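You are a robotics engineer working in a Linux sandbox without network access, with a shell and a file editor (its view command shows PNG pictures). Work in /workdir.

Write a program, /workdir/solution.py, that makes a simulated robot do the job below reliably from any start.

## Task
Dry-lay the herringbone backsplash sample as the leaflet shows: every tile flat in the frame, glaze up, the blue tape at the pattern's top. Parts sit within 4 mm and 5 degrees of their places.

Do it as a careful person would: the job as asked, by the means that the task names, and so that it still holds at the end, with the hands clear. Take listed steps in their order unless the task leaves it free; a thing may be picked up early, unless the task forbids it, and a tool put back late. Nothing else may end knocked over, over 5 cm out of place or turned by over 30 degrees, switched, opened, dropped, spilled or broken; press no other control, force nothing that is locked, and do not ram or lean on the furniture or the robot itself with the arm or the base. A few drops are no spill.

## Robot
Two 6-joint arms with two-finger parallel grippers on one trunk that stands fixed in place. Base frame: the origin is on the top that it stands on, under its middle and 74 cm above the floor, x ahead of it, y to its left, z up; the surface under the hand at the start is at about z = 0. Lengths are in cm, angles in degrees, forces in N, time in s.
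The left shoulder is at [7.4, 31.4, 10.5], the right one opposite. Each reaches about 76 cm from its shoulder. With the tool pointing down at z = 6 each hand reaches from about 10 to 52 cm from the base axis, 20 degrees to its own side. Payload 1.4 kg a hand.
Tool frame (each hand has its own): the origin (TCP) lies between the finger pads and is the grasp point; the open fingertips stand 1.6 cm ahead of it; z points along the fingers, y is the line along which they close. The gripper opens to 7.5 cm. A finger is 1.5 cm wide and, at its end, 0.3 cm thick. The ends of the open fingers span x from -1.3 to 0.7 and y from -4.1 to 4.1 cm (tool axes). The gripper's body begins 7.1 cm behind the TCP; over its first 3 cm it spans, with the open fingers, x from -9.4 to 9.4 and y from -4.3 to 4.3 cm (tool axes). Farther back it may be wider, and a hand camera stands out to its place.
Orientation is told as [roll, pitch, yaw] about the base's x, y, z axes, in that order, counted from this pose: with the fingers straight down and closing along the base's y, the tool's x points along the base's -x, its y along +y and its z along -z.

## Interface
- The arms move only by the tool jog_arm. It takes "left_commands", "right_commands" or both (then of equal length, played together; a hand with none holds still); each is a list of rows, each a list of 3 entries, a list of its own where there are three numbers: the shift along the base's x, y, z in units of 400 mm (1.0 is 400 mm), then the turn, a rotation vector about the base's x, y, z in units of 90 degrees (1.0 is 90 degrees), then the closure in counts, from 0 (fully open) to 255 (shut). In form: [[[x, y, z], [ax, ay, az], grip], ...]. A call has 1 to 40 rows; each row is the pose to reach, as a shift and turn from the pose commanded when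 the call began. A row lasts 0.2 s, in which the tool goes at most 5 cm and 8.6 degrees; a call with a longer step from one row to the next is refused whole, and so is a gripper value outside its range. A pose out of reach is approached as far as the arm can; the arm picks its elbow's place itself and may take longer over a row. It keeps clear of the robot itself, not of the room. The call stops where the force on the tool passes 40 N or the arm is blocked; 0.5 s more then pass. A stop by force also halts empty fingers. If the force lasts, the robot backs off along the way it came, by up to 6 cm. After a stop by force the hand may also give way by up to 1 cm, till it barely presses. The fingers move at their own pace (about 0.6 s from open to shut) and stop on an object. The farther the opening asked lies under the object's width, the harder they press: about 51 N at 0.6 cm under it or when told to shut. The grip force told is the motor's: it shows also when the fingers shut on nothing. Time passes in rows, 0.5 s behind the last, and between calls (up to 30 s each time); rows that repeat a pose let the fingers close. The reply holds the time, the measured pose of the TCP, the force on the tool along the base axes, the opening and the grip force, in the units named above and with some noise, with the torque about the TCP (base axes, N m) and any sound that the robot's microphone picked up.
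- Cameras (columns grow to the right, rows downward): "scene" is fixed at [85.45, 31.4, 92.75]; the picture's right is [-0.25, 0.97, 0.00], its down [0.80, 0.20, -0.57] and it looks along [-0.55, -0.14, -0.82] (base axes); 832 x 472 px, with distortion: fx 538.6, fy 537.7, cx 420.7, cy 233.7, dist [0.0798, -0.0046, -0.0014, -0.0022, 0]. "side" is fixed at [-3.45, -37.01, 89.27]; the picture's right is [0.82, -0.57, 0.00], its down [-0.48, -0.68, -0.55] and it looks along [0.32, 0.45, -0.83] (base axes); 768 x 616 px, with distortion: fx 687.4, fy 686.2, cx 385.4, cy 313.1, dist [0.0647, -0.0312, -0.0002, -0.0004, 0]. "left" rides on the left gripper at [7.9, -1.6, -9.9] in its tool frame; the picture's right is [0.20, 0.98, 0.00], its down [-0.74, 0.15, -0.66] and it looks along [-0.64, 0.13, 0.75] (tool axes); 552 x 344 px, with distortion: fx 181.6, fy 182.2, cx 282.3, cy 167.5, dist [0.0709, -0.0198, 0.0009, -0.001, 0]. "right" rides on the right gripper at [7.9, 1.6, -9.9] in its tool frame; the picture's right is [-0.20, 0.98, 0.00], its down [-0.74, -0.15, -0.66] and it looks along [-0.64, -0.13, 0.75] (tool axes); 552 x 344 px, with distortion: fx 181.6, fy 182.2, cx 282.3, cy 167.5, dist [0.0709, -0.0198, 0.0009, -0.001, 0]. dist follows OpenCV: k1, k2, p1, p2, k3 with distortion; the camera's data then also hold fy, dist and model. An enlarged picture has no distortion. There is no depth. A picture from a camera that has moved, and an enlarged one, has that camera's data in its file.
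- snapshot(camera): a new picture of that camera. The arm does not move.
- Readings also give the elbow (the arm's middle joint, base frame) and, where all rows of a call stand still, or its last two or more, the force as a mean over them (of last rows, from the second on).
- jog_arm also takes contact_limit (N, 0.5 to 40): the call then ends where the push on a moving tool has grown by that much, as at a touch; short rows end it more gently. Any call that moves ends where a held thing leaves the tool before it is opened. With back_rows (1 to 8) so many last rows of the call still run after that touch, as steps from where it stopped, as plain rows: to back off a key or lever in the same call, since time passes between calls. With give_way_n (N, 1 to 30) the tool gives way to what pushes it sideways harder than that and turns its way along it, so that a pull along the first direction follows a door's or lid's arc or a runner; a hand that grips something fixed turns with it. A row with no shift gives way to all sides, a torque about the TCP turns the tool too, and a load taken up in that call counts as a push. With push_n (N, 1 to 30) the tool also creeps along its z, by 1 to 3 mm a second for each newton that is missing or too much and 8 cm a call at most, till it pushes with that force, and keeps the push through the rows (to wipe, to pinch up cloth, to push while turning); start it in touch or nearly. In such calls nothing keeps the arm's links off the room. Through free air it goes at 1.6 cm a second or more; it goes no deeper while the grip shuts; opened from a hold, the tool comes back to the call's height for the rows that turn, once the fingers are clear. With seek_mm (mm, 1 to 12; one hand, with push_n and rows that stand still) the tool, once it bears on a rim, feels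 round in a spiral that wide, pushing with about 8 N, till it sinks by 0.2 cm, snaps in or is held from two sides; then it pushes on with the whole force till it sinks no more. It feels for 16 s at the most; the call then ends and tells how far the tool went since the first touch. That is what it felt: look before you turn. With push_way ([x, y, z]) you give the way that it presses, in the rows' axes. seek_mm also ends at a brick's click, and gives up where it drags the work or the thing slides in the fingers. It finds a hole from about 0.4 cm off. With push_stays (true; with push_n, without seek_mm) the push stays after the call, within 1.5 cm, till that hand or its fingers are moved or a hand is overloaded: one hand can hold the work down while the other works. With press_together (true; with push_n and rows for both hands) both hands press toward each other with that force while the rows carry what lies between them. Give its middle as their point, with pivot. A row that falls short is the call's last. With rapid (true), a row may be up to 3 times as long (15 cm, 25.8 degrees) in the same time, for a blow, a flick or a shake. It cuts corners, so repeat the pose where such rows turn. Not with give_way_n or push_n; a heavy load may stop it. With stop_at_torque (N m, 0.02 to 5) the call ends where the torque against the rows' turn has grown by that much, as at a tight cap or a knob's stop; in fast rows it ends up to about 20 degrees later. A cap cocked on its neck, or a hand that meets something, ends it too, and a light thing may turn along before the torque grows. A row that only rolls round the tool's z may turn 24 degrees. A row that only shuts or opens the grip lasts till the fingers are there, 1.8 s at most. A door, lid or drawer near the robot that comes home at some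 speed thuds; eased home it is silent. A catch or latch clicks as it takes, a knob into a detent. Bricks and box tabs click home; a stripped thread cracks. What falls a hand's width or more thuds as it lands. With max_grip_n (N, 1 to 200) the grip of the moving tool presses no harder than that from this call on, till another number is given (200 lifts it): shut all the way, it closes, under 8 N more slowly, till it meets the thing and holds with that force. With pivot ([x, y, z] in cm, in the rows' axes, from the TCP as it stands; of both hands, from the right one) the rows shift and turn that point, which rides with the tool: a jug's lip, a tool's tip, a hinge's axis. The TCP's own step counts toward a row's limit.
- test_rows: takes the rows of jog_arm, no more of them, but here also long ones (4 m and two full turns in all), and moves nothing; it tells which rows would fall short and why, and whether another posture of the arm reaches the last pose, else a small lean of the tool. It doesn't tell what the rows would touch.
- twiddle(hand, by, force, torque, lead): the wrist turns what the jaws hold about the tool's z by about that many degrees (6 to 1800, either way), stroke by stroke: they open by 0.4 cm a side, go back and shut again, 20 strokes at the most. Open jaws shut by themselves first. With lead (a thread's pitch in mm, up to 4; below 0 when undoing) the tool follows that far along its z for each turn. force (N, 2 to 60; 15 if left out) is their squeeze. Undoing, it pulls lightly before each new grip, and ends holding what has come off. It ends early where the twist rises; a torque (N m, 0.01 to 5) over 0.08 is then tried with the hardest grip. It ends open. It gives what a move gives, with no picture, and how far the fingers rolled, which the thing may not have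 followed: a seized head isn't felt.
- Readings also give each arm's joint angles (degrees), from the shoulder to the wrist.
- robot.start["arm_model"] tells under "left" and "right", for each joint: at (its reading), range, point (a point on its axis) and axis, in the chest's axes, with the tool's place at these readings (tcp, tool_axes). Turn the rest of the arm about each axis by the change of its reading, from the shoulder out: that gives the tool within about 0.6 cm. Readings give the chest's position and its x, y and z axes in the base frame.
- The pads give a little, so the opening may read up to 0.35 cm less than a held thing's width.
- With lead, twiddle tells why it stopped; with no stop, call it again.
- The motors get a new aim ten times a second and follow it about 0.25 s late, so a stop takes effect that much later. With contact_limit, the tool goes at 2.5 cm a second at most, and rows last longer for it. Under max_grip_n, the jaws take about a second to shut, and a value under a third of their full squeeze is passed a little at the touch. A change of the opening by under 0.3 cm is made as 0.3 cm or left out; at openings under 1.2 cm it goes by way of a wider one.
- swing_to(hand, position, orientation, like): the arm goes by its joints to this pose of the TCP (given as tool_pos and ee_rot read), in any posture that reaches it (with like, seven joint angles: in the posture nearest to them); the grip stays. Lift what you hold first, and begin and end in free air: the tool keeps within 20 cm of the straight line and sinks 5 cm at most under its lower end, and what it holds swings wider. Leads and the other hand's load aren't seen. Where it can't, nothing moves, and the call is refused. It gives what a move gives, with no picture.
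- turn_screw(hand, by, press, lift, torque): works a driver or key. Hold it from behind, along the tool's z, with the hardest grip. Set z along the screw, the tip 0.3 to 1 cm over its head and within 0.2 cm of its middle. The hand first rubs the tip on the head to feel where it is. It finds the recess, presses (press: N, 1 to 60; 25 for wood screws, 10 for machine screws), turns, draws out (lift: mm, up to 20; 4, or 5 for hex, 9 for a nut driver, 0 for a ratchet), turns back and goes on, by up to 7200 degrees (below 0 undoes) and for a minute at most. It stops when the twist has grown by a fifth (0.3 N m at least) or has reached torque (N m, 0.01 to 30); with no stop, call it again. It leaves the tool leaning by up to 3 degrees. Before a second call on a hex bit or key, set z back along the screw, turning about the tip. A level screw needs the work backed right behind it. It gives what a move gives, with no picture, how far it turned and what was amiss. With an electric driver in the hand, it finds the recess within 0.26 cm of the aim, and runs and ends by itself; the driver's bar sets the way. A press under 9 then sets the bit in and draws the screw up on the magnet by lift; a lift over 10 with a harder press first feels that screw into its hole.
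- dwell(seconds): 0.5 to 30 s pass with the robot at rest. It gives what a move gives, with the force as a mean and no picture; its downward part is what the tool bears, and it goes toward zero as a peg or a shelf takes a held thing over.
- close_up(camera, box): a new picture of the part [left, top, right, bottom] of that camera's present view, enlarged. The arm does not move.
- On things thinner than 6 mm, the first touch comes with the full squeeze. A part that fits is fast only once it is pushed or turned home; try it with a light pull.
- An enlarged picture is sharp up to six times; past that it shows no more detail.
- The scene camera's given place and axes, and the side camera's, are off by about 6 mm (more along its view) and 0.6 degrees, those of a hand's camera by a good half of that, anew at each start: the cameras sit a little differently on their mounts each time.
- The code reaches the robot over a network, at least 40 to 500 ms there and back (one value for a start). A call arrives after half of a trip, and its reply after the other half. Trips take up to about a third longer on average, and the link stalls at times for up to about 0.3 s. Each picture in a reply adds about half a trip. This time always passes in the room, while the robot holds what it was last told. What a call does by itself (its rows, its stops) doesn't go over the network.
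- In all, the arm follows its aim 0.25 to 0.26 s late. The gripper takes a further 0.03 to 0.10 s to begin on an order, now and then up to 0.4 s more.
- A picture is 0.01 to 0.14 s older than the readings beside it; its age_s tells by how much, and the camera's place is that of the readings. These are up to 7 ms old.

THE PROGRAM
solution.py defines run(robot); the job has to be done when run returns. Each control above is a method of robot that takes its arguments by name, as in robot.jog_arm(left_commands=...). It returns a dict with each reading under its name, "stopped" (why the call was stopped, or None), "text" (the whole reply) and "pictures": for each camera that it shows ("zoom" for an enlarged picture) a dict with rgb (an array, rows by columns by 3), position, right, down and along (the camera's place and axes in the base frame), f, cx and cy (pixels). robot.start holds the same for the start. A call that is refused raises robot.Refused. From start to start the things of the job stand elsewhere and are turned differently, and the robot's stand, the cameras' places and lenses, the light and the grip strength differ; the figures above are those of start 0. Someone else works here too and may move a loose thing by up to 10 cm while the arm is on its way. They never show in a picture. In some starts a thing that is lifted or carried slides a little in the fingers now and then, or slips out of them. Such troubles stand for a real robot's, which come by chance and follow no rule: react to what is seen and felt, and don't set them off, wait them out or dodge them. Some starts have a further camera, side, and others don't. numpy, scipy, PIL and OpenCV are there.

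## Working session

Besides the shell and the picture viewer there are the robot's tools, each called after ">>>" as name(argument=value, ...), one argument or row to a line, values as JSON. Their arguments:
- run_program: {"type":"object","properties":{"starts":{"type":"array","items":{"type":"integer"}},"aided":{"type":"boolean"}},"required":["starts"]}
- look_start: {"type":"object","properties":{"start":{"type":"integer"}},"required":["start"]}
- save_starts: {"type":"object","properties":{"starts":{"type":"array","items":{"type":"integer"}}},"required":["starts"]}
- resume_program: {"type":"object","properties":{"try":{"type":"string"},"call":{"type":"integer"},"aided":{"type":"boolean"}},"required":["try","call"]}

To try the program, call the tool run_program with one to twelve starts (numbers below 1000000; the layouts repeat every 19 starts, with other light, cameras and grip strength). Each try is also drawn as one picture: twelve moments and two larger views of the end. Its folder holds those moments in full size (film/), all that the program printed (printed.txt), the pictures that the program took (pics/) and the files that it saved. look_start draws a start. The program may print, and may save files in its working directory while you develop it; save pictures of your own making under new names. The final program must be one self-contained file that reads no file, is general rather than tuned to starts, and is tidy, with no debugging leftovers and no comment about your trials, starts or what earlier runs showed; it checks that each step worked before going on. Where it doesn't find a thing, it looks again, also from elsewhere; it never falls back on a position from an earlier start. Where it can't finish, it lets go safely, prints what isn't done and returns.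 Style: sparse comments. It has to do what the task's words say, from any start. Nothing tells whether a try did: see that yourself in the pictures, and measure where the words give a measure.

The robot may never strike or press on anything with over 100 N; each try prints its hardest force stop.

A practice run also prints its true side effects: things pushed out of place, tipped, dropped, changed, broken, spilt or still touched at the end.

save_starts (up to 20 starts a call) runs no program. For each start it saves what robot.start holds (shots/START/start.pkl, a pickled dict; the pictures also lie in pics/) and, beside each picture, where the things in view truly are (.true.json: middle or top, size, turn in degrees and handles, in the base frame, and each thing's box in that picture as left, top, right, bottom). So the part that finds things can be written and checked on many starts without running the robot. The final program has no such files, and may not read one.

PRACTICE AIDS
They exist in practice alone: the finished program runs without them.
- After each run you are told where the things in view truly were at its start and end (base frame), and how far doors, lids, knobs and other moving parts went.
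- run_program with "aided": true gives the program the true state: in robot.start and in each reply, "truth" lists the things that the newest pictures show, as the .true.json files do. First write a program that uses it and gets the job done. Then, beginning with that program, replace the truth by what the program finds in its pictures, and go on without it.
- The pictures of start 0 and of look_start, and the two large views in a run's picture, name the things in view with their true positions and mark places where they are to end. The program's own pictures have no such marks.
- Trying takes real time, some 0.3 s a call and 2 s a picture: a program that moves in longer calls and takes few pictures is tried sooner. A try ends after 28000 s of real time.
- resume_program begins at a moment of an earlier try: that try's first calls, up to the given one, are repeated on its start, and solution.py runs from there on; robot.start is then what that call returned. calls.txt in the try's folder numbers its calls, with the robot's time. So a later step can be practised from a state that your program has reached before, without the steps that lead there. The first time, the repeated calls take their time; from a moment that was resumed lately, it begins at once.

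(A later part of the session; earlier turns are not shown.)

```bash
cd /workdir && wc -l main.py devhook.py && sed -n 1,420p main.py
```

```text
 1594 main.py
   42 devhook.py
 1636 total
"""Dry-lays the herringbone sample.

The hand cameras survey the bench and calibrate the arms on what they see. Each
tile is pinched by its upper half, steered over its place by sight, sunk between
its neighbours and let go. Lengths are in cm, poses are 4 x 4 matrices.
"""
import contextlib
import copy
import itertools

import cv2
import numpy as np
from scipy.ndimage import gaussian_filter1d
from scipy.optimize import linear_sum_assignment
from scipy.spatial.transform import Rotation

DEG = np.pi / 180
THICK = 1.0
BOARD_TOP, FLOOR, RIM = 0.9, 2.53, 3.18
ON_BOARD, LAID = BOARD_TOP + THICK, FLOOR + THICK
OUTER, INNER, BOARD = (12.52, 14.22), (10.71, 12.45), (44, 17.5)
TIP = 1.5
PINCH, DEEP = 0.45, 0.7
PRESS = 0.2
CARRY, HIGH = 7.8, 12.5
WHOLE, NEAR, FINGERS = (0, 0, 1, 1), (.15, 0, .87, .72), (.32, .17, .72, .57)

# The leaflet's order; corners in half tile diagonals, right and down from the taped side.
PATTERN = [
    ("teal top right corner", [(5.5, 0), (6, 0), (6, 1.5), (5.5, 2), (4.5, 1)]),
    ("teal top left corner", [(0, 0), (1.5, 0), (0, 1.5)]),
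    ("white top triangle", [(3.5, 0), (5.5, 0), (4.5, 1)]),
    ("teal upper right", [(6, 1.5), (6, 3.5), (5.5, 4), (4.5, 3)]),
    ("teal upper left", [(1.5, 0), (2.5, 1), (0, 3.5), (0, 1.5)]),
    ("white top", [(1.5, 0), (3.5, 0), (5.5, 2), (4.5, 3)]),
    ("teal lower right", [(6, 3.5), (6, 5.5), (5.5, 6), (4.5, 5)]),
    ("teal middle left", [(1.5, 2), (2.5, 3), (0, 5.5), (0, 3.5)]),
    ("white upper whole", [(2.5, 1), (5.5, 4), (4.5, 5), (1.5, 2)]),
    ("white bottom", [(2.5, 5), (4.5, 7), (2.5, 7), (1.5, 6)]),
    ("teal lower left", [(1.5, 4), (2.5, 5), (0.5, 7), (0, 7), (0, 5.5)]),
    ("white lower whole", [(2.5, 3), (5.5, 6), (4.5, 7), (1.5, 4)]),
    ("teal bottom triangle", [(1.5, 6), (2.5, 7), (0.5, 7)]),
    ("teal bottom right corner", [(6, 5.5), (6, 7), (4.5, 7)]),
]
# Kinds of edge: weights on a view's shades, bias in pixels, how far the colour runs down the side.
CONTRAST = {"teal": (1, 0, 0, 0, -.2, .2), "white": (0, 1, 0, 0, .12, 0), "tape": (0, 0, 1, 0, -.2, 0),
            "rim": (0, 0, 0, 1, 0, 0), "finger": (0, 0, 0, -1, 0, 0)}


class Trouble(Exception):
    pass


def note(*what):
    pass


# Geometry

def pose(R=np.eye(3), p=(0, 0, 0)):
    T = np.eye(4)
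    T[:3, :3], T[:3, 3] = R, p
    return T


def turn(v):
    return cv2.Rodrigues(np.asarray(v, float))[0]


def planar(x, y, z, yaw=0.):
    return pose(turn([0, 0, yaw]), (x, y, z))


def pitched(degrees):
    return pose(turn([0, degrees * DEG, 0]))


def inv(T):
    return pose(T[:3, :3].T, -T[:3, :3].T @ T[:3, 3])


def apply(T, P):
    return np.asarray(P, float) @ T[:3, :3].T + T[:3, 3]


def nudge(T, x):
    return pose(turn(x[3:]) @ T[:3, :3], T[:3, 3] + x[:3])


def diff(A, B):
    return np.r_[A[:3, 3] - B[:3, 3], Rotation.from_matrix(A[:3, :3] @ B[:3, :3].T).as_rotvec()]


def slopes(function, x):
    T = function(x)
    return np.array([diff(function(x + step), T) / 1e-4 for step in np.eye(len(x)) * 1e-4]).T


def raised(T, by):
    return pose(T[:3, :3], T[:3, 3] + [0, 0, by])


def yaw_of(T):
    return np.arctan2(T[1, 0], T[0, 0])


def levelled(T, z):
    return planar(T[0, 3], T[1, 3], z, yaw_of(T))


def rigid(axes, p):
    u, _, v = np.linalg.svd(np.array(axes, float).T)
    return pose(u @ v, p)


def wrap(a):
    return (a + np.pi) % (2 * np.pi) - np.pi


def norm(v):
    return np.linalg.norm(v, axis=-1)


def cross(a, b):
    return a[..., [1, 2, 0]] * b[..., [2, 0, 1]] - a[..., [2, 0, 1]] * b[..., [1, 2, 0]]


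def inward(P):
    e = np.roll(P, -1, 0) - P
    return np.c_[-e[:, 1], e[:, 0]] / norm(e)[:, None]


def area_centre(P):
    Q = np.roll(P, -1, 0)
    c = P[:, 0] * Q[:, 1] - P[:, 1] * Q[:, 0]
    return abs(c.sum()) / 2, c @ (P + Q) / (3 * c.sum())


def outside(outline, points):
    """How far points lie outside a convex outline; below zero inside it."""
    n = inward(outline[:, :2])
    return ((outline[:, :2] * n).sum(1) - points[..., :2] @ n.T).max(-1)


def apart(points, spot):
    """How far a spot lies, in plan, outside the hull of these points."""
    hull = cv2.convexHull(points[:, :2].astype(np.float32))
    return -cv2.pointPolygonTest(hull, tuple(map(float, spot)), True)


def edge(a, b, into, contrast, step=.3, spare=.3):
    """Samples of an edge, as rows of point, inward way, tangent and contrast."""
    a, b = np.array(a, float), np.array(b, float)
    length = norm(b - a)
    at = np.linspace(spare, length - spare, max(3, int(length / step)))[:, None]
    rest = np.r_[into, (b - a) / length, CONTRAST[contrast]]
    return np.c_[a + at * (b - a) / length, np.tile(rest, (len(at), 1))]


DOWN = pose(np.diag([-1., 1, -1]))
HALF_TURN = planar(0, 0, 0, np.pi)
COMPASS = np.c_[np.cos(np.arange(120) * 3 * DEG), np.sin(np.arange(120) * 3 * DEG)]


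# The things of the job

class Shape:
    """A tile's glazed face about its centre, and where the fingers go."""

    def __init__(self, colour, outline):
        self.colour = colour
        self.outline = P = np.c_[outline, np.zeros(len(outline))]
        self.solid = np.r_[P, P - [0, 0, THICK]]
        self.area = area_centre(outline)[0]
        Q, n = np.roll(P, -1, 0), np.c_[inward(outline), np.zeros(len(P))]
        self.edges = np.concatenate([edge(a, b, m, colour) for a, b, m in zip(P, Q, n)])
        reach = (outline @ COMPASS.T).max(0)
        self.reach = np.array([np.roll(reach, i) for i in range(len(reach))])
        self.turns = [pose(), HALF_TURN] if np.allclose(reach, self.reach[60], atol=.05) else [pose()]
        sides = np.argsort(norm(Q - P))
        across = [i for i in sides if (n @ n[i]).min() < -.99 and np.ptp(P @ n[i]) < 5]
        i = across[0] if across else sides[-1]
        along = np.array([n[i, 1], -n[i, 0], 0])
        self.width = np.ptp(P @ n[i])
        middle = n[i] * (P[i] @ n[i] + self.width / 2)
        first, last = P[i] @ along + .8, Q[i] @ along - .8
        centre = np.clip(0, first, last)
        self.pinch = pose(np.c_[-along, n[i], [0, 0, -1]], middle + centre * along)
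        self.shifts = [0] + [s for s in (2, -2, 4, -4) if across and first < centre - s < last]

    def grasps(self, depth, pitch=0, roll=0, shift=0):
        """Tool poses in the tile's axes; pitch turns the fingers about their closing line."""
        lean = pitched(-pitch) @ pose(turn([roll * DEG, 0, 0])) @ pose(p=(0, 0, -TIP))
        pinch = self.pinch @ pose(p=(shift, 0, depth - .3 * np.sin(abs(pitch) * DEG)))
        return [pinch @ half @ lean for half in (pose(), HALF_TURN)]


class Place:
    """A tile's place in the frame's axes."""

    def __init__(self, name, corners, shapes):
        unit = 5 / np.sqrt(2)
        P = np.array([((u - 3) * unit, (3.5 - v) * unit) for u, v in corners[::-1]])
        n = inward(P)
        lines = (n * P).sum(1) + np.where(np.abs(n).max(1) > .9, .06, .1)
        P = np.array([np.linalg.solve(n[[i - 1, i]], lines[[i - 1, i]]) for i in range(len(P))])
        centre = area_centre(P)[1]
        self.name, self.tile, self.done = name, None, False
        self.steps, self.troubles, self.stopovers = 0, 0, []
        new = Shape(name.split()[0], P - centre)
        for shape, i in itertools.product(shapes + [new], (0, 60)):
            if shape.colour == new.colour and np.allclose(shape.reach[i], new.reach[0], atol=.03):
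                self.shape, self.T = shape, planar(*centre, LAID - RIM, i * 3 * DEG)
                break
        if self.shape is new:
            shapes.append(new)


class Body:
    """Something seen by its edges, tied to an expected pose with some slack."""

    def __init__(self, T, edges=None):
        self.edges = edges
        self.expect(T, 3, 3, 30, 30)

    def expect(self, T, xy, z, tilt, yaw):
        self.anchor, self.slack = T, np.array([xy, xy, z, tilt * DEG, tilt * DEG, yaw * DEG])
        self.T = T


class Tile(Body):
    def __init__(self, shape, T):
        super().__init__(T, shape.edges)
        self.shape, self.flat, self.afloat = shape, True, 0

    def corners(self):
        return apply(self.T, self.shape.outline)

    def top(self, points):
        """The glaze's height over these points."""
        n, centre, z = self.T[:3, 2], self.T[:3, 3], self.corners()[:, 2]
        return np.clip(centre[2] - (points[..., :2] - centre[:2]) @ n[:2] / n[2], z.min(), z.max())

    def overhangs(self):
        return not self.flat and self.corners()[:, 2].min() < THICK + .45


def tipped_up(T):
    """The pose of a tile that overhangs the board when it is tipped flat about the board's edge."""
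    n, base = T[:3, 2], apply(T, (0, 0, -THICK))
    axis = cross(n, np.array([0, 0, 1.])) / max(.01, norm(n[:2]))
    downhill = cross(n, axis)
    pivot = base + downhill * np.clip((BOARD_TOP - base[2]) / min(downhill[2], -.01), -6, 6)
    R = turn(axis * np.arccos(n[2]))
    return pose(R, pivot - R @ pivot) @ T


def frame_edges():
    (ox, oy), (ix, iy) = OUTER, INNER
    E = [edge((-10, 14.18, .11), (10, 14.18, .11), (0, -1, 0), "tape", .4),
         edge((-10, 12.55, .11), (10, 12.55, .11), (0, 1, 0), "tape", .4),
         edge((-ox, -oy, 0), (ox, -oy, 0), (0, 1, 0), "rim", .4),
         edge((-ix, -iy, 0), (ix, -iy, 0), (0, -1, 0), "rim", .4)]
    for s in (-1, 1):
        E += [edge((s * ox, -oy, 0), (s * ox, oy, 0), (-s, 0, 0), "rim", .4),
              edge((s * ix, -iy, 0), (s * ix, iy, 0), (s, 0, 0), "rim", .4),
              edge((s * 10.04, iy, .05), (s * 10.04, oy, .05), (-s, 0, 0), "tape")]
    return np.concatenate(E)


def rectangle(x, y):
    return np.array([(-x, -y, 0), (x, -y, 0), (x, y, 0), (-x, y, 0)], float)


def finger_edges(gap, camera_y):
    E = []
    for s in (-1, 1):
        y = s * gap / 2
        E += [edge((.6, y + s * .303, 1.3), (.65, y + s * .677, -.9), (0, -s, 0), "finger", .15, 0),
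              edge((.5, y + s * .08, 1.55), (.5, y + s * .2, 1.55), (0, 0, -1), "finger", .025, 0)]
        if s * (y - camera_y) > 1:
            E.append(edge((-.96, y, .9), (-2.84, y, -1.6), (1, 0, 0), "finger", .2, 0))
    return np.concatenate(E)


HAND = np.array([(x, s * y, z) for s in (-1, 1) for x, y, z in
                 ((-9.4, 4.3, -7.1), (-4.5, 6, -6), (1.5, 6, -6), (10, 3.5, -8.5), (-9.4, 4.3, -20))])


def about_tip(T, way):
    """A tool pose, moved so that the point of the shut fingers that leads this way takes its place."""
    x, y, _ = np.clip(12 * np.dot(way, T[:3, :3]), -1, 1)
    return T @ pose(p=(-.62 * x, -.33 * y, -TIP))


def hand_solids(gap):
    solids = [list(itertools.product((-6, 0), (-6, 6), (-6.2, -9)))]
    for s in (-1, 1):
        tip, waist, root = ([(x, s * (gap / 2 + y), z) for x in xs for y in (0, thick)]
                            for z, xs, thick in ((1.6, (-.55, .7), .3), (-1.6, (-2.9, .7), .8),
                                                 (-6, (-4.5, 1.3), 2.5)))
        solids += [tip + waist, waist + root]
    return [np.array(P, float) for P in solids]


# Seeing

class View:
    """A picture from a hand's camera, which is at T."""

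    def __init__(self, arm, picture):
        self.arm, self.rgb = arm, picture["rgb"].astype(np.float32)
        r, g, b = cv2.split(self.rgb / np.median(self.rgb[:len(self.rgb) // 2, :, 1]))
        R, G, B = r ** 2.2, g ** 2.2, b ** 2.2
        self.shades = cv2.merge([90 * (1.5 * g - r - .5 * b), 48 * B, 42 * (B - R), 48 * R + 24 * G])
        self.size = np.array(self.rgb.shape[1::-1])
        self.f, self.centre = picture["f"], np.array([picture["cx"], picture["cy"]]) - .6
        told = rigid([picture[k] for k in ("right", "down", "along")], picture["position"])
        self.q, self.play, self.gap = arm.joints(told @ inv(arm.told_mount)), arm.play, arm.gap
        self.T = arm.camera(self.q, self.play)
        self.slack = 1
        self.hand = self.cover(inv(arm.mount), hand_solids(arm.gap), .02)
        self.found = None

    def project(self, P):
        return P[..., :2] / np.maximum(P[..., 2:], .1) * self.f + self.centre

    def pixels(self, points):
        return self.project(apply(inv(self.T), points))

    def on_plane(self, uv, z):
        rays = np.c_[(uv - self.centre) / self.f, np.ones(len(uv))] @ self.T[:3, :3].T
        return self.T[:3, 3] + rays * (z - self.T[2, 3]) / np.minimum(rays[:, 2:], -.05)

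    def cover(self, T, solids, margin):
        """Mask of convex solids that T takes to the camera's axes."""
        mask = np.zeros(self.rgb.shape[:2], np.uint8)
        for P in solids:
            hull = cv2.convexHull(self.project(apply(T, P)).astype(np.int32))
            cv2.fillConvexPoly(mask, hull, 1)
            cv2.polylines(mask, [hull], True, 1, int(2 * margin * self.f))
        return mask

    def shows(self, uv, border=5):
        u, v = np.clip(uv, 0, self.size - 1).astype(int).T
        return (uv >= border).all(1) & (uv < self.size - border).all(1) & (self.hand[v, u] == 0)

    def blobs(self):
        """Whole, convex patches of glaze colour."""
        if self.found is None:
            r, g, b = cv2.split(cv2.GaussianBlur(self.rgb, (0, 0), .7))
            teal = np.where(b - g < .6 * (g - r) + 6, (g - r) / (g + r + 30), 0)
            white = np.where(np.abs(r - b) < .3 * g, b, 0)
            found = list(self.patches("teal", teal, g - r, (.03, .06, .1, .15, .2)))
            found += self.patches("white", white, b, (70, 85, 100, 115, 135, 155, 180, 205, 230))
            self.found = []
            for blob in sorted(found, key=lambda blob: -blob.sharpness):
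                if all(norm(blob.middle - other.middle) > 2 for other in self.found):
                    self.found.append(blob)
        return self.found

    def blobs_at(self, tile):
        return [blob for blob in self.blobs() if blob.colour == tile.shape.colour and blob.miss(tile.T) < 2.2]

    def gains(self, colour, known, centre):
        """How much better each pixel is explained as a further tile's glaze, and as its side."""
        shade = cv2.GaussianBlur(self.shades[..., int(colour == "white")], (0, 0), .8)
        near = self.cover(inv(self.T), [np.c_[centre[:2] + 9 * COMPASS, np.full(120, FLOOR)]], 0) > 0
        seen = (shade > .55 * np.percentile(shade[near], 98)) if near.any() else shade > np.inf
        expected = self.cover(inv(self.T), known, 0)
        maybe, surely = cv2.dilate(expected, np.ones((4, 4))), cv2.erode(expected, np.ones((4, 4)))
        gains = np.dstack([np.where(seen, 1. - maybe, -1), np.where(seen, -1., surely)]) * (1 - self.hand[..., None])
        return np.pad(cv2.GaussianBlur(gains, (0, 0), 1)[1:-1, 1:-1], ((1, 1), (1, 1), (0, 0)))

    def patches(self, colour, strength, shade, levels):
        slope = np.hypot(*np.gradient(shade))
        for level in levels:
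            mask = ((strength > level) & (self.hand == 0)).astype(np.uint8)
            for contour in cv2.findContours(mask, cv2.RETR_EXTERNAL, cv2.CHAIN_APPROX_NONE)[0]:
                area = cv2.contourArea(contour)
                if area < 30 or area < .85 * cv2.contourArea(cv2.convexHull(contour)):
                    continue
                rim = contour[:, 0]
                grown = (rim[:, None] + [(1, 0), (-1, 0), (0, 1), (0, -1)]).reshape(-1, 2)
                if self.shows(grown, 0).all():
                    hull = cv2.convexHull(((grown + np.repeat(rim, 4, 0)) / 2).astype(np.float32))
                    blob = Blob(self, colour, hull[:, 0].astype(float), np.percentile(slope[rim[:, 1], rim[:, 0]], 30))
                    if 4 < blob.area < 100 and blob.range < 42 and blob.sharpness > 3.5:
                        yield blob


class Blob:
    def __init__(self, view, colour, hull, sharpness):
        self.view, self.colour, self.hull, self.sharpness = view, colour, hull, sharpness
        self.area, self.middle = area_centre(view.on_plane(hull, ON_BOARD))
        self.pixel = view.pixels(self.middle[None])
        self.range = norm(self.middle - view.T[:3, 3])

    def miss(self, T):
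        return norm(self.view.on_plane(self.pixel, T[2, 3])[0] - T[:3, 3])


class Marks:
    """Points of a body, each of which should fall on a line in a view."""

    def __init__(self, view, body, points, pixels, normals, noise, looked=0):
        self.view, self.body, self.points, self.pixels = view, body, points, pixels
        self.normals, self.noise, self.looked = normals, noise, looked

    def errors(self):
        seen = self.view.pixels(apply(self.body.T, self.points))
        return ((seen - self.pixels) * self.normals).sum(1)

    def slopes(self):
        """The errors' change as the body, then the camera, shifts and turns."""
        C, n = self.view.T, self.normals
        world = apply(self.body.T, self.points)
        P = apply(inv(C), world)
        g = np.c_[n, -(n * P[:, :2]).sum(1) / P[:, 2]] * self.view.f / P[:, 2:] @ C[:3, :3].T
        return np.hstack([g, cross(world - self.body.T[:3, 3], g), -g, cross(g, world - C[:3, 3])])
```

```bash
cd /workdir && sed -n 420,900p main.py
```

```text
        return np.hstack([g, cross(world - self.body.T[:3, 3], g), -g, cross(g, world - C[:3, 3])])


def centre_marks(blob, body):
    return Marks(blob.view, body, np.zeros((2, 3)), blob.pixel, np.eye(2), 1.)


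def hull_marks(blob, tile):
    ways = COMPASS[::5]
    corners = (blob.view.pixels(tile.corners()) @ ways.T).argmax(0)
    return Marks(blob.view, tile, tile.shape.outline[corners], blob.hull[(blob.hull @ ways.T).argmax(0)], ways, 4.)


def edge_marks(view, body, reach, edges=None):
    """Looks for the body's edges within reach (cm) of where they are expected."""
    E = body.edges if edges is None else edges
    T = inv(view.T) @ body.T
    eye = inv(T)[:3, 3] - E[:, :3]
    side_on = np.clip(-(eye * E[:, 3:6]).sum(1) / norm(eye), 0, 1)
    E = np.c_[E[:, :2], E[:, 2] - E[:, 14] * (side_on > 0), E[:, 3:14], 1 + side_on]
    P = apply(T, E[:, :3])
    uv = view.project(P)
    keep = (P[:, 2] > 3) & (norm(P) < 38) & view.shows(uv)
    if keep.sum() < 5:
        return []
    E, P, uv = E[keep], P[keep], uv[keep]
    along = view.project(apply(T, E[:, :3] + .01 * E[:, 6:9])) - uv
    along /= norm(along)[:, None]
    n = along[:, ::-1] * [-1, 1]
    n *= np.sign(((view.project(apply(T, E[:, :3] + .01 * E[:, 3:6])) - uv) * n).sum(1))[:, None]
    reach = max(2., reach * view.f / np.median(P[:, 2]))
    s = np.arange(-reach - 3, reach + 3.01, .5)
    profile = 0
    for k in (-1.5, -.5, .5, 1.5):
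        grid = ((uv + k * along)[:, None] + s[:, None] * n[:, None]).astype(np.float32)
        profile += cv2.remap(view.shades, grid, None, cv2.INTER_LINEAR, borderMode=cv2.BORDER_REPLICATE)
    rise = gaussian_filter1d((profile * E[:, None, 9:13]).sum(2) / 2, 1.4, order=1, mode="nearest")
    score = np.zeros_like(rise)
    mid = rise[:, 6:-6]
    score[:, 6:-6] = mid * (mid >= rise[:, 5:-7]) * (mid > rise[:, 7:-5])
    score *= np.exp(-.35 * (s / reach) ** 2)
    i, j = np.arange(len(E)), np.clip(score.argmax(1), 1, len(s) - 2)
    a, b, c = rise[i, j - 1], rise[i, j], rise[i, j + 1]
    offset = s[j] + .25 * (a - c) / np.minimum(a - 2 * b + c, -1e-6) + E[:, 13]
    good = score[i, j] > 4
    return [Marks(view, body, E[good, :3], (uv + offset[:, None] * n)[good], n[good], E[good, 14], len(E))]


def agreement(marks, body=None):
    """The share of the edge points looked for that were found in place."""
    marks = [m for m in marks if body in (None, m.body)]
    return sum((np.abs(m.errors()) < m.noise).sum() for m in marks) / max(10, sum(m.looked for m in marks))


def adjust(marks, bodies=(), views=(), arms=(), steps=2, outlier=.6):
    """Robust least squares over the poses of bodies and views and the arms' faults."""
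    at, size = {}, 0
    for item in (*bodies, *views, *arms):
        at[item] = np.arange(size, size + (len(item.faults) if item in arms else 6))
        size = at[item][-1] + 1
    ties = [(view, view.arm.sureness(view.q) / view.slack ** 2,
             view.arm.leverage(view.q, view.play) if arms else None) for view in views]
    idle = np.arange(size, size + 6)
    for _ in range(steps):
        H, b = np.zeros((size + 6, size + 6)), np.zeros(size + 6)

        def add(index, J, weighted, r):
            H[np.ix_(index, index)] += weighted @ J
            b[index] -= weighted @ r

        for m in marks:
            r, J = m.errors(), m.slopes()
            w = 1 / (m.noise ** 2 + (r / outlier) ** 2)
            add(np.r_[at.get(m.body, idle), at.get(m.view, idle)], J, J.T * w, r)
        for body in bodies:
            add(at[body], np.eye(6), np.diag(body.slack ** -2.), diff(body.T, body.anchor))
        for view, W, lever in ties:
            index, J = at[view], np.eye(6)
            if arms:
                index, J = np.r_[index, at[view.arm]], np.c_[J, -lever]
            add(index, J, J.T @ W, diff(view.T, view.arm.camera(view.q, view.play)))
        for arm in arms:
            add(at[arm], np.eye(len(arm.faults)), np.diag(arm.SPREAD ** -2.), arm.faults)
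        x = np.linalg.solve(H[:size, :size], b[:size])
        for item in (*bodies, *views):
            item.T = nudge(item.T, x[at[item]])
        for arm in arms:
            arm.faults = arm.faults + x[at[arm]]


def fit_edges(views, bodies, reaches, free=False, arms=()):
    for reach in reaches:
        marks = [m for view in views for body in bodies for m in edge_marks(view, body, reach)]
        adjust(marks, bodies, views if free else (), arms, outlier=max(.6, 5 * reach))
    return marks


def gather(views, radius, known=()):
    """Groups the views' blobs by the spot that they show."""
    spots = [Body(spot.T) for spot in known]
    for spot, old in zip(spots, known):
        spot.colour, spot.blobs = old.colour, []
    for blob in sorted((blob for view in views for blob in view.blobs()), key=lambda blob: blob.range):
        near = [(blob.miss(spot.T), i) for i, spot in enumerate(spots)
                if spot.colour == blob.colour and all(b.view is not blob.view for b in spot.blobs)]
        if near and min(near)[0] < radius:
            spots[min(near)[1]].blobs.append(blob)
        else:
            spots.append(Body(pose(p=blob.view.on_plane(blob.pixel, ON_BOARD)[0])))
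            spots[-1].colour, spots[-1].blobs = blob.colour, [blob]
    return [spot for spot in spots if spot.blobs]


def match(shape, blobs, z):
    """The shape's best pose for these blobs, and how far (cm) their outlines miss it."""
    steep = max(blobs, key=lambda blob: (blob.view.T[2, 3] - z) / blob.range)
    P = steep.view.on_plane(steep.hull, z)
    middle = area_centre(P)[1]
    misfit = np.sqrt(((shape.reach - ((P - middle)[:, :2] @ COMPASS.T).max(0)) ** 2).mean(1))
    dips = np.nonzero((misfit <= np.roll(misfit, 1)) & (misfit < np.roll(misfit, -1)))[0]
    best = (9., None)
    for i in sorted(dips, key=lambda i: misfit[i])[:3]:
        if misfit[i] < min(1.2, misfit.min() + .25):
            tile = Tile(shape, planar(*middle, i * 3 * DEG))
            tile.expect(tile.T, 3, .7, 15, 30)
            for _ in range(5):
                marks = [hull_marks(blob, tile) for blob in blobs]
                adjust(marks, [tile], steps=1, outlier=1)
            misses = [np.sqrt((m.errors() ** 2).mean()) * b.range / b.view.f for m, b in zip(marks, blobs)]
            if .2 < tile.T[2, 3] < 5 and tile.T[2, 2] > .7:
                best = min(best, (np.median(misses), tile), key=lambda found: found[0])
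    return best


def find_frame(views):
    """Finds the blue tape in a plan view, then the rim on one side of it."""
    cell = .3
    x, y = np.meshgrid(np.arange(0, 70, cell), np.arange(-70, 70, cell), indexing="ij")
    grid = np.c_[x.ravel(), y.ravel(), np.full(x.size, RIM)]
    votes, total = np.zeros(x.size), np.full(x.size, .3)
    for view in views:
        uv = view.pixels(grid)
        seen = np.nonzero(view.shows(uv) & (norm(grid - view.T[:3, 3]) < 42))[0]
        r, g, b = view.rgb[tuple(uv[seen, ::-1].round().astype(int).T)].T
        votes[seen] += (b - g > .3 * (b - r)) & (b - r > .15 * (b + r + 30))
        total[seen] += 1
    blue = (votes / total > .4).reshape(x.shape).astype(np.uint8)
    blue = cv2.morphologyEx(blue, cv2.MORPH_CLOSE, np.ones((7, 7)))
    best = (100, None)
    for contour in cv2.findContours(blue, cv2.RETR_EXTERNAL, cv2.CHAIN_APPROX_SIMPLE)[0]:
        box = cv2.boxPoints(cv2.minAreaRect(contour))[:, ::-1] * cell + [0, -70]
        short, long = sorted([box[1] - box[0], box[2] - box[1]], key=norm)
        if 16 < norm(long) < 24 and norm(short) < 4:
            for way, middle in itertools.product((long, -long), (12, 13.35, 14.7)):
                T = planar(*box.mean(0), RIM, np.arctan2(way[1], way[0])) @ planar(0, -middle, 0)
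                frame = Body(T, frame_edges())
                frame.expect(T, 2, .01, .01, 5)
                marks = fit_edges(views, [frame], (1, .6, .4, .3))
                count = sum((np.abs(m.errors()) < 2).sum() for m in marks)
                if count > .4 * sum(m.looked for m in marks):
                    best = max(best, (count, frame), key=lambda found: found[0])
    note("frame", best[0], best[1] and best[1].T[:2, 3])
    return best[1]


class Bench:
    """What is known to lie where."""

    def __init__(self, frame, places):
        self.frame, self.places, self.loose, self.lost = frame, places, [], {}
        self.T = levelled(frame.T, 0)

    def laid(self):
        return [place.tile for place in self.places if place.tile]

    def tiles(self, but=None):
        return [tile for tile in self.loose + self.laid() if tile is not but]

    def missing(self):
        shapes = [place.shape for place in self.places]
        for tile in self.tiles():
            shapes.remove(tile.shape)
        return shapes

    def forget(self, tile):
        self.lost[tile.shape] = tile.T
        self.loose = [other for other in self.loose if other is not tile]
        for place in self.places:
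            if place.tile is tile:
                place.tile, place.done = None, False

    def board(self):
        return apply(self.T, rectangle(*BOARD))

    def things(self, points, tiles):
        """For each thing, how far the points lie outside it in plan, and its height there."""
        outer, inner = (outside(apply(self.frame.T, rectangle(*size)), points) for size in (OUTER, INNER))
        fixed = [(outside(self.board(), points), BOARD_TOP), (outer, FLOOR), (np.maximum(outer, -inner), RIM + .1)]
        return fixed + [(outside(tile.corners(), points), tile.top(points)) for tile in tiles]

    def room(self, points, but=None):
        """How far points are from whatever reaches up to them."""
        return np.min([np.where(points[..., 2] > top + .1, 9, gap)
                       for gap, top in self.things(points, self.tiles(but))], 0)

    def height(self, points, margin, tiles):
        return np.max([np.where(gap < margin, top, 0) for gap, top in self.things(points, tiles)], 0)

    def clear(self, T, spare):
        """Whether a hand at T keeps off the bench and the leaflet behind the frame."""
        x, y, z = apply(inv(self.T) @ T, HAND).T
        return z.min() > 2.9 + spare and not ((np.abs(x) < 24) & (y > 19.3 - spare + .45 * z)).any()

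    def afloat(self, tile, T):
        """How far a tile at T is above resting on what lies under it."""
        P = apply(T, np.r_[tile.shape.outline, tile.edges[:, :3]] - [0, 0, THICK])
        under = [other for other in self.tiles(tile) if other.T[2, 3] < T[2, 3] + .3]
        return (P[:, 2] - self.height(P, -.3, under)).min()

    def settle(self, tile, views, free=False):
        """Fits a loose tile as resting on the bench, and flat where it nearly is."""
        tile.expect(tile.T, 1, .5, 10, 10)
        fit_edges(views, [tile], (.4, .2, .1), free)
        T = levelled(tile.T, tile.T[2, 3])
        tile.afloat = self.afloat(tile, T)
        tile.flat = np.ptp(tile.corners()[:, 2]) < .6 and abs(tile.afloat) < .33
        if tile.flat:
            tile.expect(raised(T, -tile.afloat), 1, .03, .15, 10)
        else:
            tile.afloat = self.afloat(tile, tile.T)
            tile.anchor, tile.slack[2] = raised(tile.T, -tile.afloat), max(.08, tile.afloat ** 2)
        return agreement(fit_edges(views, [tile], (.15, .1), free))

    def identify(self, spots):
        """Adds the missing tiles that these spots show."""
        shapes, fits = self.missing(), {}
        for spot, shape in itertools.product(spots, set(shapes)):
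            blobs = spot.blobs[:5]
            if spot.colour == shape.colour and .5 < np.median([b.area for b in blobs]) / shape.area < 1.7:
                miss, tile = match(shape, blobs, spot.T[2, 3])
                if miss < .4:
                    share = self.settle(tile, [blob.view for blob in blobs])
                    cost = miss + .3 * (1 - share) + .15 / len(blobs) + .1 * min(abs(tile.afloat), 2)
                    fits[spot, shape] = ((cost - .7) * min(len(blobs), 3), tile)
        costs = [[fits.get((spot, shape), (9,))[0] for spot in spots] + [0] * len(shapes) for shape in shapes]
        self.loose += [fits[spots[j], shapes[i]][1] for i, j in zip(*linear_sum_assignment(costs)) if j < len(spots)]

    def rescan(self, views):
        spots = [spot for spot in gather(views, 2) if not any(
            tile.shape.colour == spot.colour and spot.blobs[0].miss(tile.T) < 1.5 for tile in self.tiles())]
        before = len(self.loose)
        self.identify(spots)
        note("rescan", len(self.missing()), len(spots), [(t.shape.colour, round(t.shape.area), t.T[:3, 3], t.T[:2, 2], round(t.afloat, 2)) for t in self.loose[before:]])

    def hunt(self, shape, views):
        """Searches for a dropped tile, which may make one patch with others of its colour."""
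        known = [tile.corners() for tile in self.tiles() if tile.shape.colour == shape.colour]
        guess = self.lost[shape]
        gains = [view.gains(shape.colour, known, guess[:3, 3]) for view in views]
        E = shape.edges[::3]
        face = np.concatenate([E[:, :3] + .25 * E[:, 3:6], .6 * E[::2, :3], .25 * E[::4, :3]])
        points = np.r_[face, E[:, :3] - [0, 0, .6]]

        def placed(x, P):
            R = Rotation.from_rotvec(x[:, 3:] * [1, 1, 0]) * Rotation.from_rotvec(x[:, 3:] * [0, 0, 1])
            return P @ R.as_matrix().transpose(0, 2, 1) + x[:, None, :3]

        def worth(x):
            P, total = placed(x, points), 0
            outward = x[:, None, :3] - placed(x, E[:, 3:6])
            for view, gain in zip(views, gains):
                u, v = np.clip(view.pixels(P), 0, view.size - 1).astype(int).transpose(2, 0, 1)
                found, eye = gain[v, u], view.T[:3, 3] - P[:, len(face):]
                facing = np.maximum(0, (eye * outward).sum(2) / norm(eye))
                total += shape.area * found[:, :len(face), 0].mean(1) + (found[:, len(face):, 1] * facing).sum(1)
            return total / len(views)

        random = np.random.default_rng(0)
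        x = random.normal(np.r_[guess[:2, 3], 0, 0, 0, yaw_of(guess)], [3, 3, 0, 0, 0, 1.2], (12000, 6))
        under = self.height(placed(x, E[:, :3]), -.2, self.tiles())
        x[:, 2] = THICK + np.where(np.arange(len(x)) % 2, under.max(1), (under.max(1) + under.min(1)) / 2)
        for spread in np.geomspace(.5, .08, 10):
            best = x[np.argsort(-worth(x))[:40]]
            x = np.r_[best, random.normal(np.repeat(best, 40, 0), spread * np.array([1, 1, .5, .2, .2, .25]))]
        score, (*centre, roll, pitch, yaw) = worth(best[:1])[0], best[0]
        tile = Tile(shape, pose(turn([roll, pitch, 0]) @ turn([0, 0, yaw]), centre))
        share = self.settle(tile, views)
        note("hunt", score, share, best[0], tile.T[:3, 3], tile.T[:2, 2], tile.afloat, "guess", guess[:3, 3])
        if score > 1 and share > .55 and abs(tile.afloat) < .7:
            self.loose.append(tile)

    def recognise(self, tile, blob):
        """Fits a tile anew to its blob; it may turn out to be one that looks like it."""
        shapes = {other.shape: other for other in self.loose + [tile]
                  if other.shape.colour == tile.shape.colour and .8 < other.shape.area / tile.shape.area < 1.25}
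        self.loose.remove(tile)
        fits = []
        for shape, other in shapes.items():
            miss, found = match(shape, [blob], tile.T[2, 3])
            if miss < .25:
                share = self.settle(found, [blob.view])
                fits.append((share - .2 * min(abs(found.afloat), 1) + .08 * (other is tile), other, found))
        note("recognise", [(round(s, 2), round(f.shape.area), f.T[2, 3].round(2)) for s, _, f in fits])
        score, other, found = max(fits, key=lambda fit: fit[0], default=(0, tile, None))
        if other is not tile and score > .85:
            self.loose = [t for t in self.loose if t.shape is not other.shape] + [found]
            self.lost[tile.shape] = other.T
            raise Trouble("it is another tile")
        self.loose.append(tile)
        if other is tile and score > .75:
            T = min((found.T @ half for half in tile.shape.turns), key=lambda T: norm(diff(T, tile.T)[3:]))
            if np.abs(apply(T, tile.shape.outline) - tile.corners())[:, :2].max() > .45:
                tile.T = T

    def open_edges(self, body):
        """A body's edges but those that a laid tile beside them blurs."""
        E = body.edges
        beside = apply(body.T, E[:, :3] - .5 * E[:, 3:6])
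        keep = np.ones(len(E), bool)
        for tile in self.laid():
            if tile is not body and (body is self.frame or tile.shape.colour == body.shape.colour == "teal"):
                keep &= outside(tile.corners(), beside) > 0
        return E[keep]

    def locate(self, views, doubt=(), flat=False):
        """Fits the views to the frame, and the laid tiles with them."""
        laid = self.laid()
        for tile in laid:
            slack = (.05, .02, .1, .5) if tile not in doubt else (.5, .02, .1, 5) if flat else (.5, .3, 5, 5)
            tile.expect(tile.T, *slack)
        edges = {body: self.open_edges(body) for body in [self.frame] + laid}
        for view in views:
            view.slack = 4
        for reach in (.35, .18, .08):
            marks = [m for view in views for body, E in edges.items() for m in edge_marks(view, body, reach, E)]
            adjust(marks, laid, views, outlier=max(.6, 5 * reach))
        note("locate", round(agreement(marks, self.frame), 2), round(agreement(marks), 2), sum(m.looked for m in marks), diff(views[-1].T, views[-1].arm.camera(views[-1].q, views[-1].play)) * [1, 1, 1, 57, 57, 57])
        return marks

    def poses(self, place):
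        return [self.frame.T @ place.T @ half for half in place.shape.turns]

    def astray(self, place, tile, points=None):
        """How far a tile's corners, or other points of it, are from their places."""
        points = tile.shape.outline if points is None else points
        goal = min(self.poses(place), key=lambda T: norm(diff(T, tile.T)[3:]))
        return apply(tile.T, points) - apply(goal, points)

    def roomiest(self, shape, goal):
        """The goal, shifted a little where laid tiles have come too near."""
        points = np.r_[shape.outline, shape.edges[:, :3]] - [0, 0, .7]
        steps = np.linspace(-.16, .16, 9)
        shifts = np.array(list(itertools.product(steps, steps, (0,), (0,), (0,), steps[::2] / shape.reach.max())))
        poses = [nudge(goal, shift) for shift in shifts]
        P = np.array([apply(T, points) for T in poses])
        worth = np.minimum(self.room(P).min(1), .15) - .3 * norm(P - apply(goal, points)).mean(1)
        return poses[worth.argmax()]

    def free_spots(self, shape, cost):
        """Poses on the board or the frame's floor where a tile leaves room for the fingers, best first."""
        tips = apply(shape.pinch, [(x, s * (shape.width / 2 + 1), 0) for x in (-1.5, 1.5) for s in (-1, 1)])
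        extent = np.r_[shape.edges[::4, :3], shape.outline, tips] - [0, 0, .6]
        grid = apply(self.T, list(itertools.product(*(np.arange(3.5 - size, size - 3.4, 2) for size in BOARD), [0])))
        grid[:, 2] = self.height(grid, 0, []) + THICK
        grid = grid[(grid[:, 2] < LAID + .1) & (self.room(grid - [0, 0, .6]) > 2)]
        costs, spots = cost(grid[:, :2]) + grid[:, 2], []
        for yaw in np.arange(18) * 20 * DEG:
            room = self.room(grid[:, None] + apply(planar(0, 0, 0, yaw), extent)).min(1)
            spots += [(c - 4 * min(r, 2), planar(*p, yaw)) for p, r, c in zip(grid, room, costs) if r > .7]
        return [spot for _, spot in sorted(spots, key=lambda spot: spot[0])]


# Moving

def closure(gap):
    return int(np.clip(round(255 * (1 - gap / 7.5)), 0, 255))


class Arm:
    """An arm and a model of how its true pose differs from its readings."""

    JOINTS = [0, 1, 3, 4, 5, 6]
    # Joint zeros, sag, play, the stand's shift and tilt, the camera's seat.
    SPREAD = np.r_[np.array([1, 1, 1, 3, 2, 4, 1, 1, 1, 1.5, .05, .05]) * DEG,
                   .2, .2, .3, np.array([1, 1, .5]) * DEG, .35, .35, .35, np.full(3, .4 * DEG)]
    REST = np.radians([0, 25, 73, 82, 90, 0])

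    def __init__(self, robot, side):
        self.robot, self.side, self.out = robot, side, 1 if side == "left" else -1
        start = robot.start
        model, chest = start["arm_model"][side], np.array([0, 0, start["chest position"][2]])
        self.zero, self.limits = (np.radians(model[k])[self.JOINTS] for k in ("at", "range"))
        axes = np.array(model["axis"], float)[self.JOINTS]
        self.axes, self.points = axes / norm(axes)[:, None], np.array(model["point"])[self.JOINTS] + chest
        self.home, self.foot = rigid(model["tool_axes"], model["tcp"] + chest), self.points[0, :2]
        self.size = np.tile(start["pictures"][side]["rgb"].shape[1::-1], 2)
        s = self.out
        self.told_mount = rigid([(.2028 * s, .9792, 0), (-.7388, .1531 * s, -.6564), (-.6427, .1332 * s, .7544)],
                                (7.9, -1.65 * s, -9.95))
        self.mount = self.told_mount
        self.faults, self.play = np.zeros(len(self.SPREAD)), np.zeros(6)
        self.drift = slopes(lambda x: self.bent(self.REST, self.play, x), self.faults)[:3]
        self.limits[2, 0] = 11 * DEG
        self.q = np.radians(start[side + "_joint angles"])[self.JOINTS]
        self.closure, self.obstacles, self.held = 0, None, None
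        self.take(start)
        self.aim = self.read

    def take(self, reply):
        R = Rotation.from_euler("xyz", reply[self.side + "_ee_rot"], degrees=True).as_matrix()
        self.read = pose(R, reply[self.side + "_tool_pos"]) @ DOWN
        before, self.q = self.q, np.radians(reply[self.side + "_joint angles"])[self.JOINTS]
        self.q = self.joints(self.read)
        self.play = np.clip(self.play + (self.q - before) / (.15 * DEG), -1, 1)
        self.gap, self.squeeze = reply[self.side + "_finger_gap"], reply[self.side + "_grasp_force"]
        self.force = np.array(reply[self.side + "_wrist_force"])

    def chain(self, q):
        G, axes, points = np.eye(4), [], []
        for axis, point, angle in zip(self.axes, self.points, q - self.zero):
            axes.append(G[:3, :3] @ axis)
            points.append(apply(G, point))
            R = turn(axis * angle)
            G = G @ pose(R, point - R @ point)
        return G @ self.home, np.array(axes), np.array(points)

    def jacobian(self, q, offset=np.eye(4)):
        T, axes, points = self.chain(q)
        return T, np.vstack([cross(axes, (T @ offset)[:3, 3] - points).T, axes.T])

    def joints(self, read):
        q = self.q
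        for _ in range(3):
            T, J = self.jacobian(q)
            q = q + np.linalg.solve(J, diff(read, T))
        return q

    def bent(self, q, play, x):
        T, axes, points = self.chain(q)
        hand = (T[:3, 3] + points[4]) / 2
        loads = cross(np.array([points[2], hand, hand, hand]) - points[[1, 1, 2, 3]], np.array([0, 0, -1 / 30]))
        sag = (loads * axes[[1, 1, 2, 3]]).sum(1) * x[6:10]
        q = q + x[:6] + [(x[10] - .1 * DEG) * play[0], sag[0] + sag[1], sag[2], sag[3], x[11] * play[4], 0]
        return pose(turn(x[15:18])) @ self.chain(q)[0]

    def camera(self, q, play, faults=None):
        """The camera's true pose; in the rest posture the fingers are about where they are read."""
        x = self.faults if faults is None else faults
        seat = self.told_mount @ pose(turn(x[21:]), x[18:21])
        return pose(p=x[12:15] - self.drift @ x) @ self.bent(q, play, x) @ seat

    def leverage(self, q, play):
        return slopes(lambda x: self.camera(q, play, x), self.faults)

    def sureness(self, q):
        J = self.jacobian(q, self.told_mount)[1] * .06 * DEG
        return np.linalg.inv(J @ J.T + np.diag([.02] * 3 + [.03 * DEG] * 3) ** 2)

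    def tool(self, q=None):
        return self.camera(self.q if q is None else q, self.play) @ inv(self.mount)

    def solve(self, T):
        """The joint readings that put the fingers at T, or None out of reach."""
        wrist = apply(T, (-4.5, 0, -16.6))[:2] - self.foot
        bearing = np.arctan2(wrist[1], wrist[0])
        q = np.array([-bearing * self.out, .6, 1.4, 1.1, np.pi / 2, wrap(yaw_of(T @ DOWN) - bearing) * self.out])
        for _ in range(15):
            step = np.linalg.solve(self.jacobian(q)[1], diff(T, self.tool(q)))
            q = q + step / max(1, np.abs(step).max() / .5)
            if np.abs(step).max() < 3e-4:
                return q
        return None

    def leeway(self, q):
        """Degrees from each joint to its end. A hand that hangs inward of its reading costs reach."""
        read, J = self.jacobian(q)
        hang = max(0, diff(self.tool(q), read)[3:] @ J[3:, 3])
        true = q + [0, 0, -4 * hang, hang * np.interp(q[2] / DEG, (25, 45, 100), (3, 1.7, .7)), 0, self.faults[5]]
        low, high = self.limits.T
        return np.min([q - low, high - q, true - low + 2 * DEG, high - true + 2 * DEG], 0) / DEG
```

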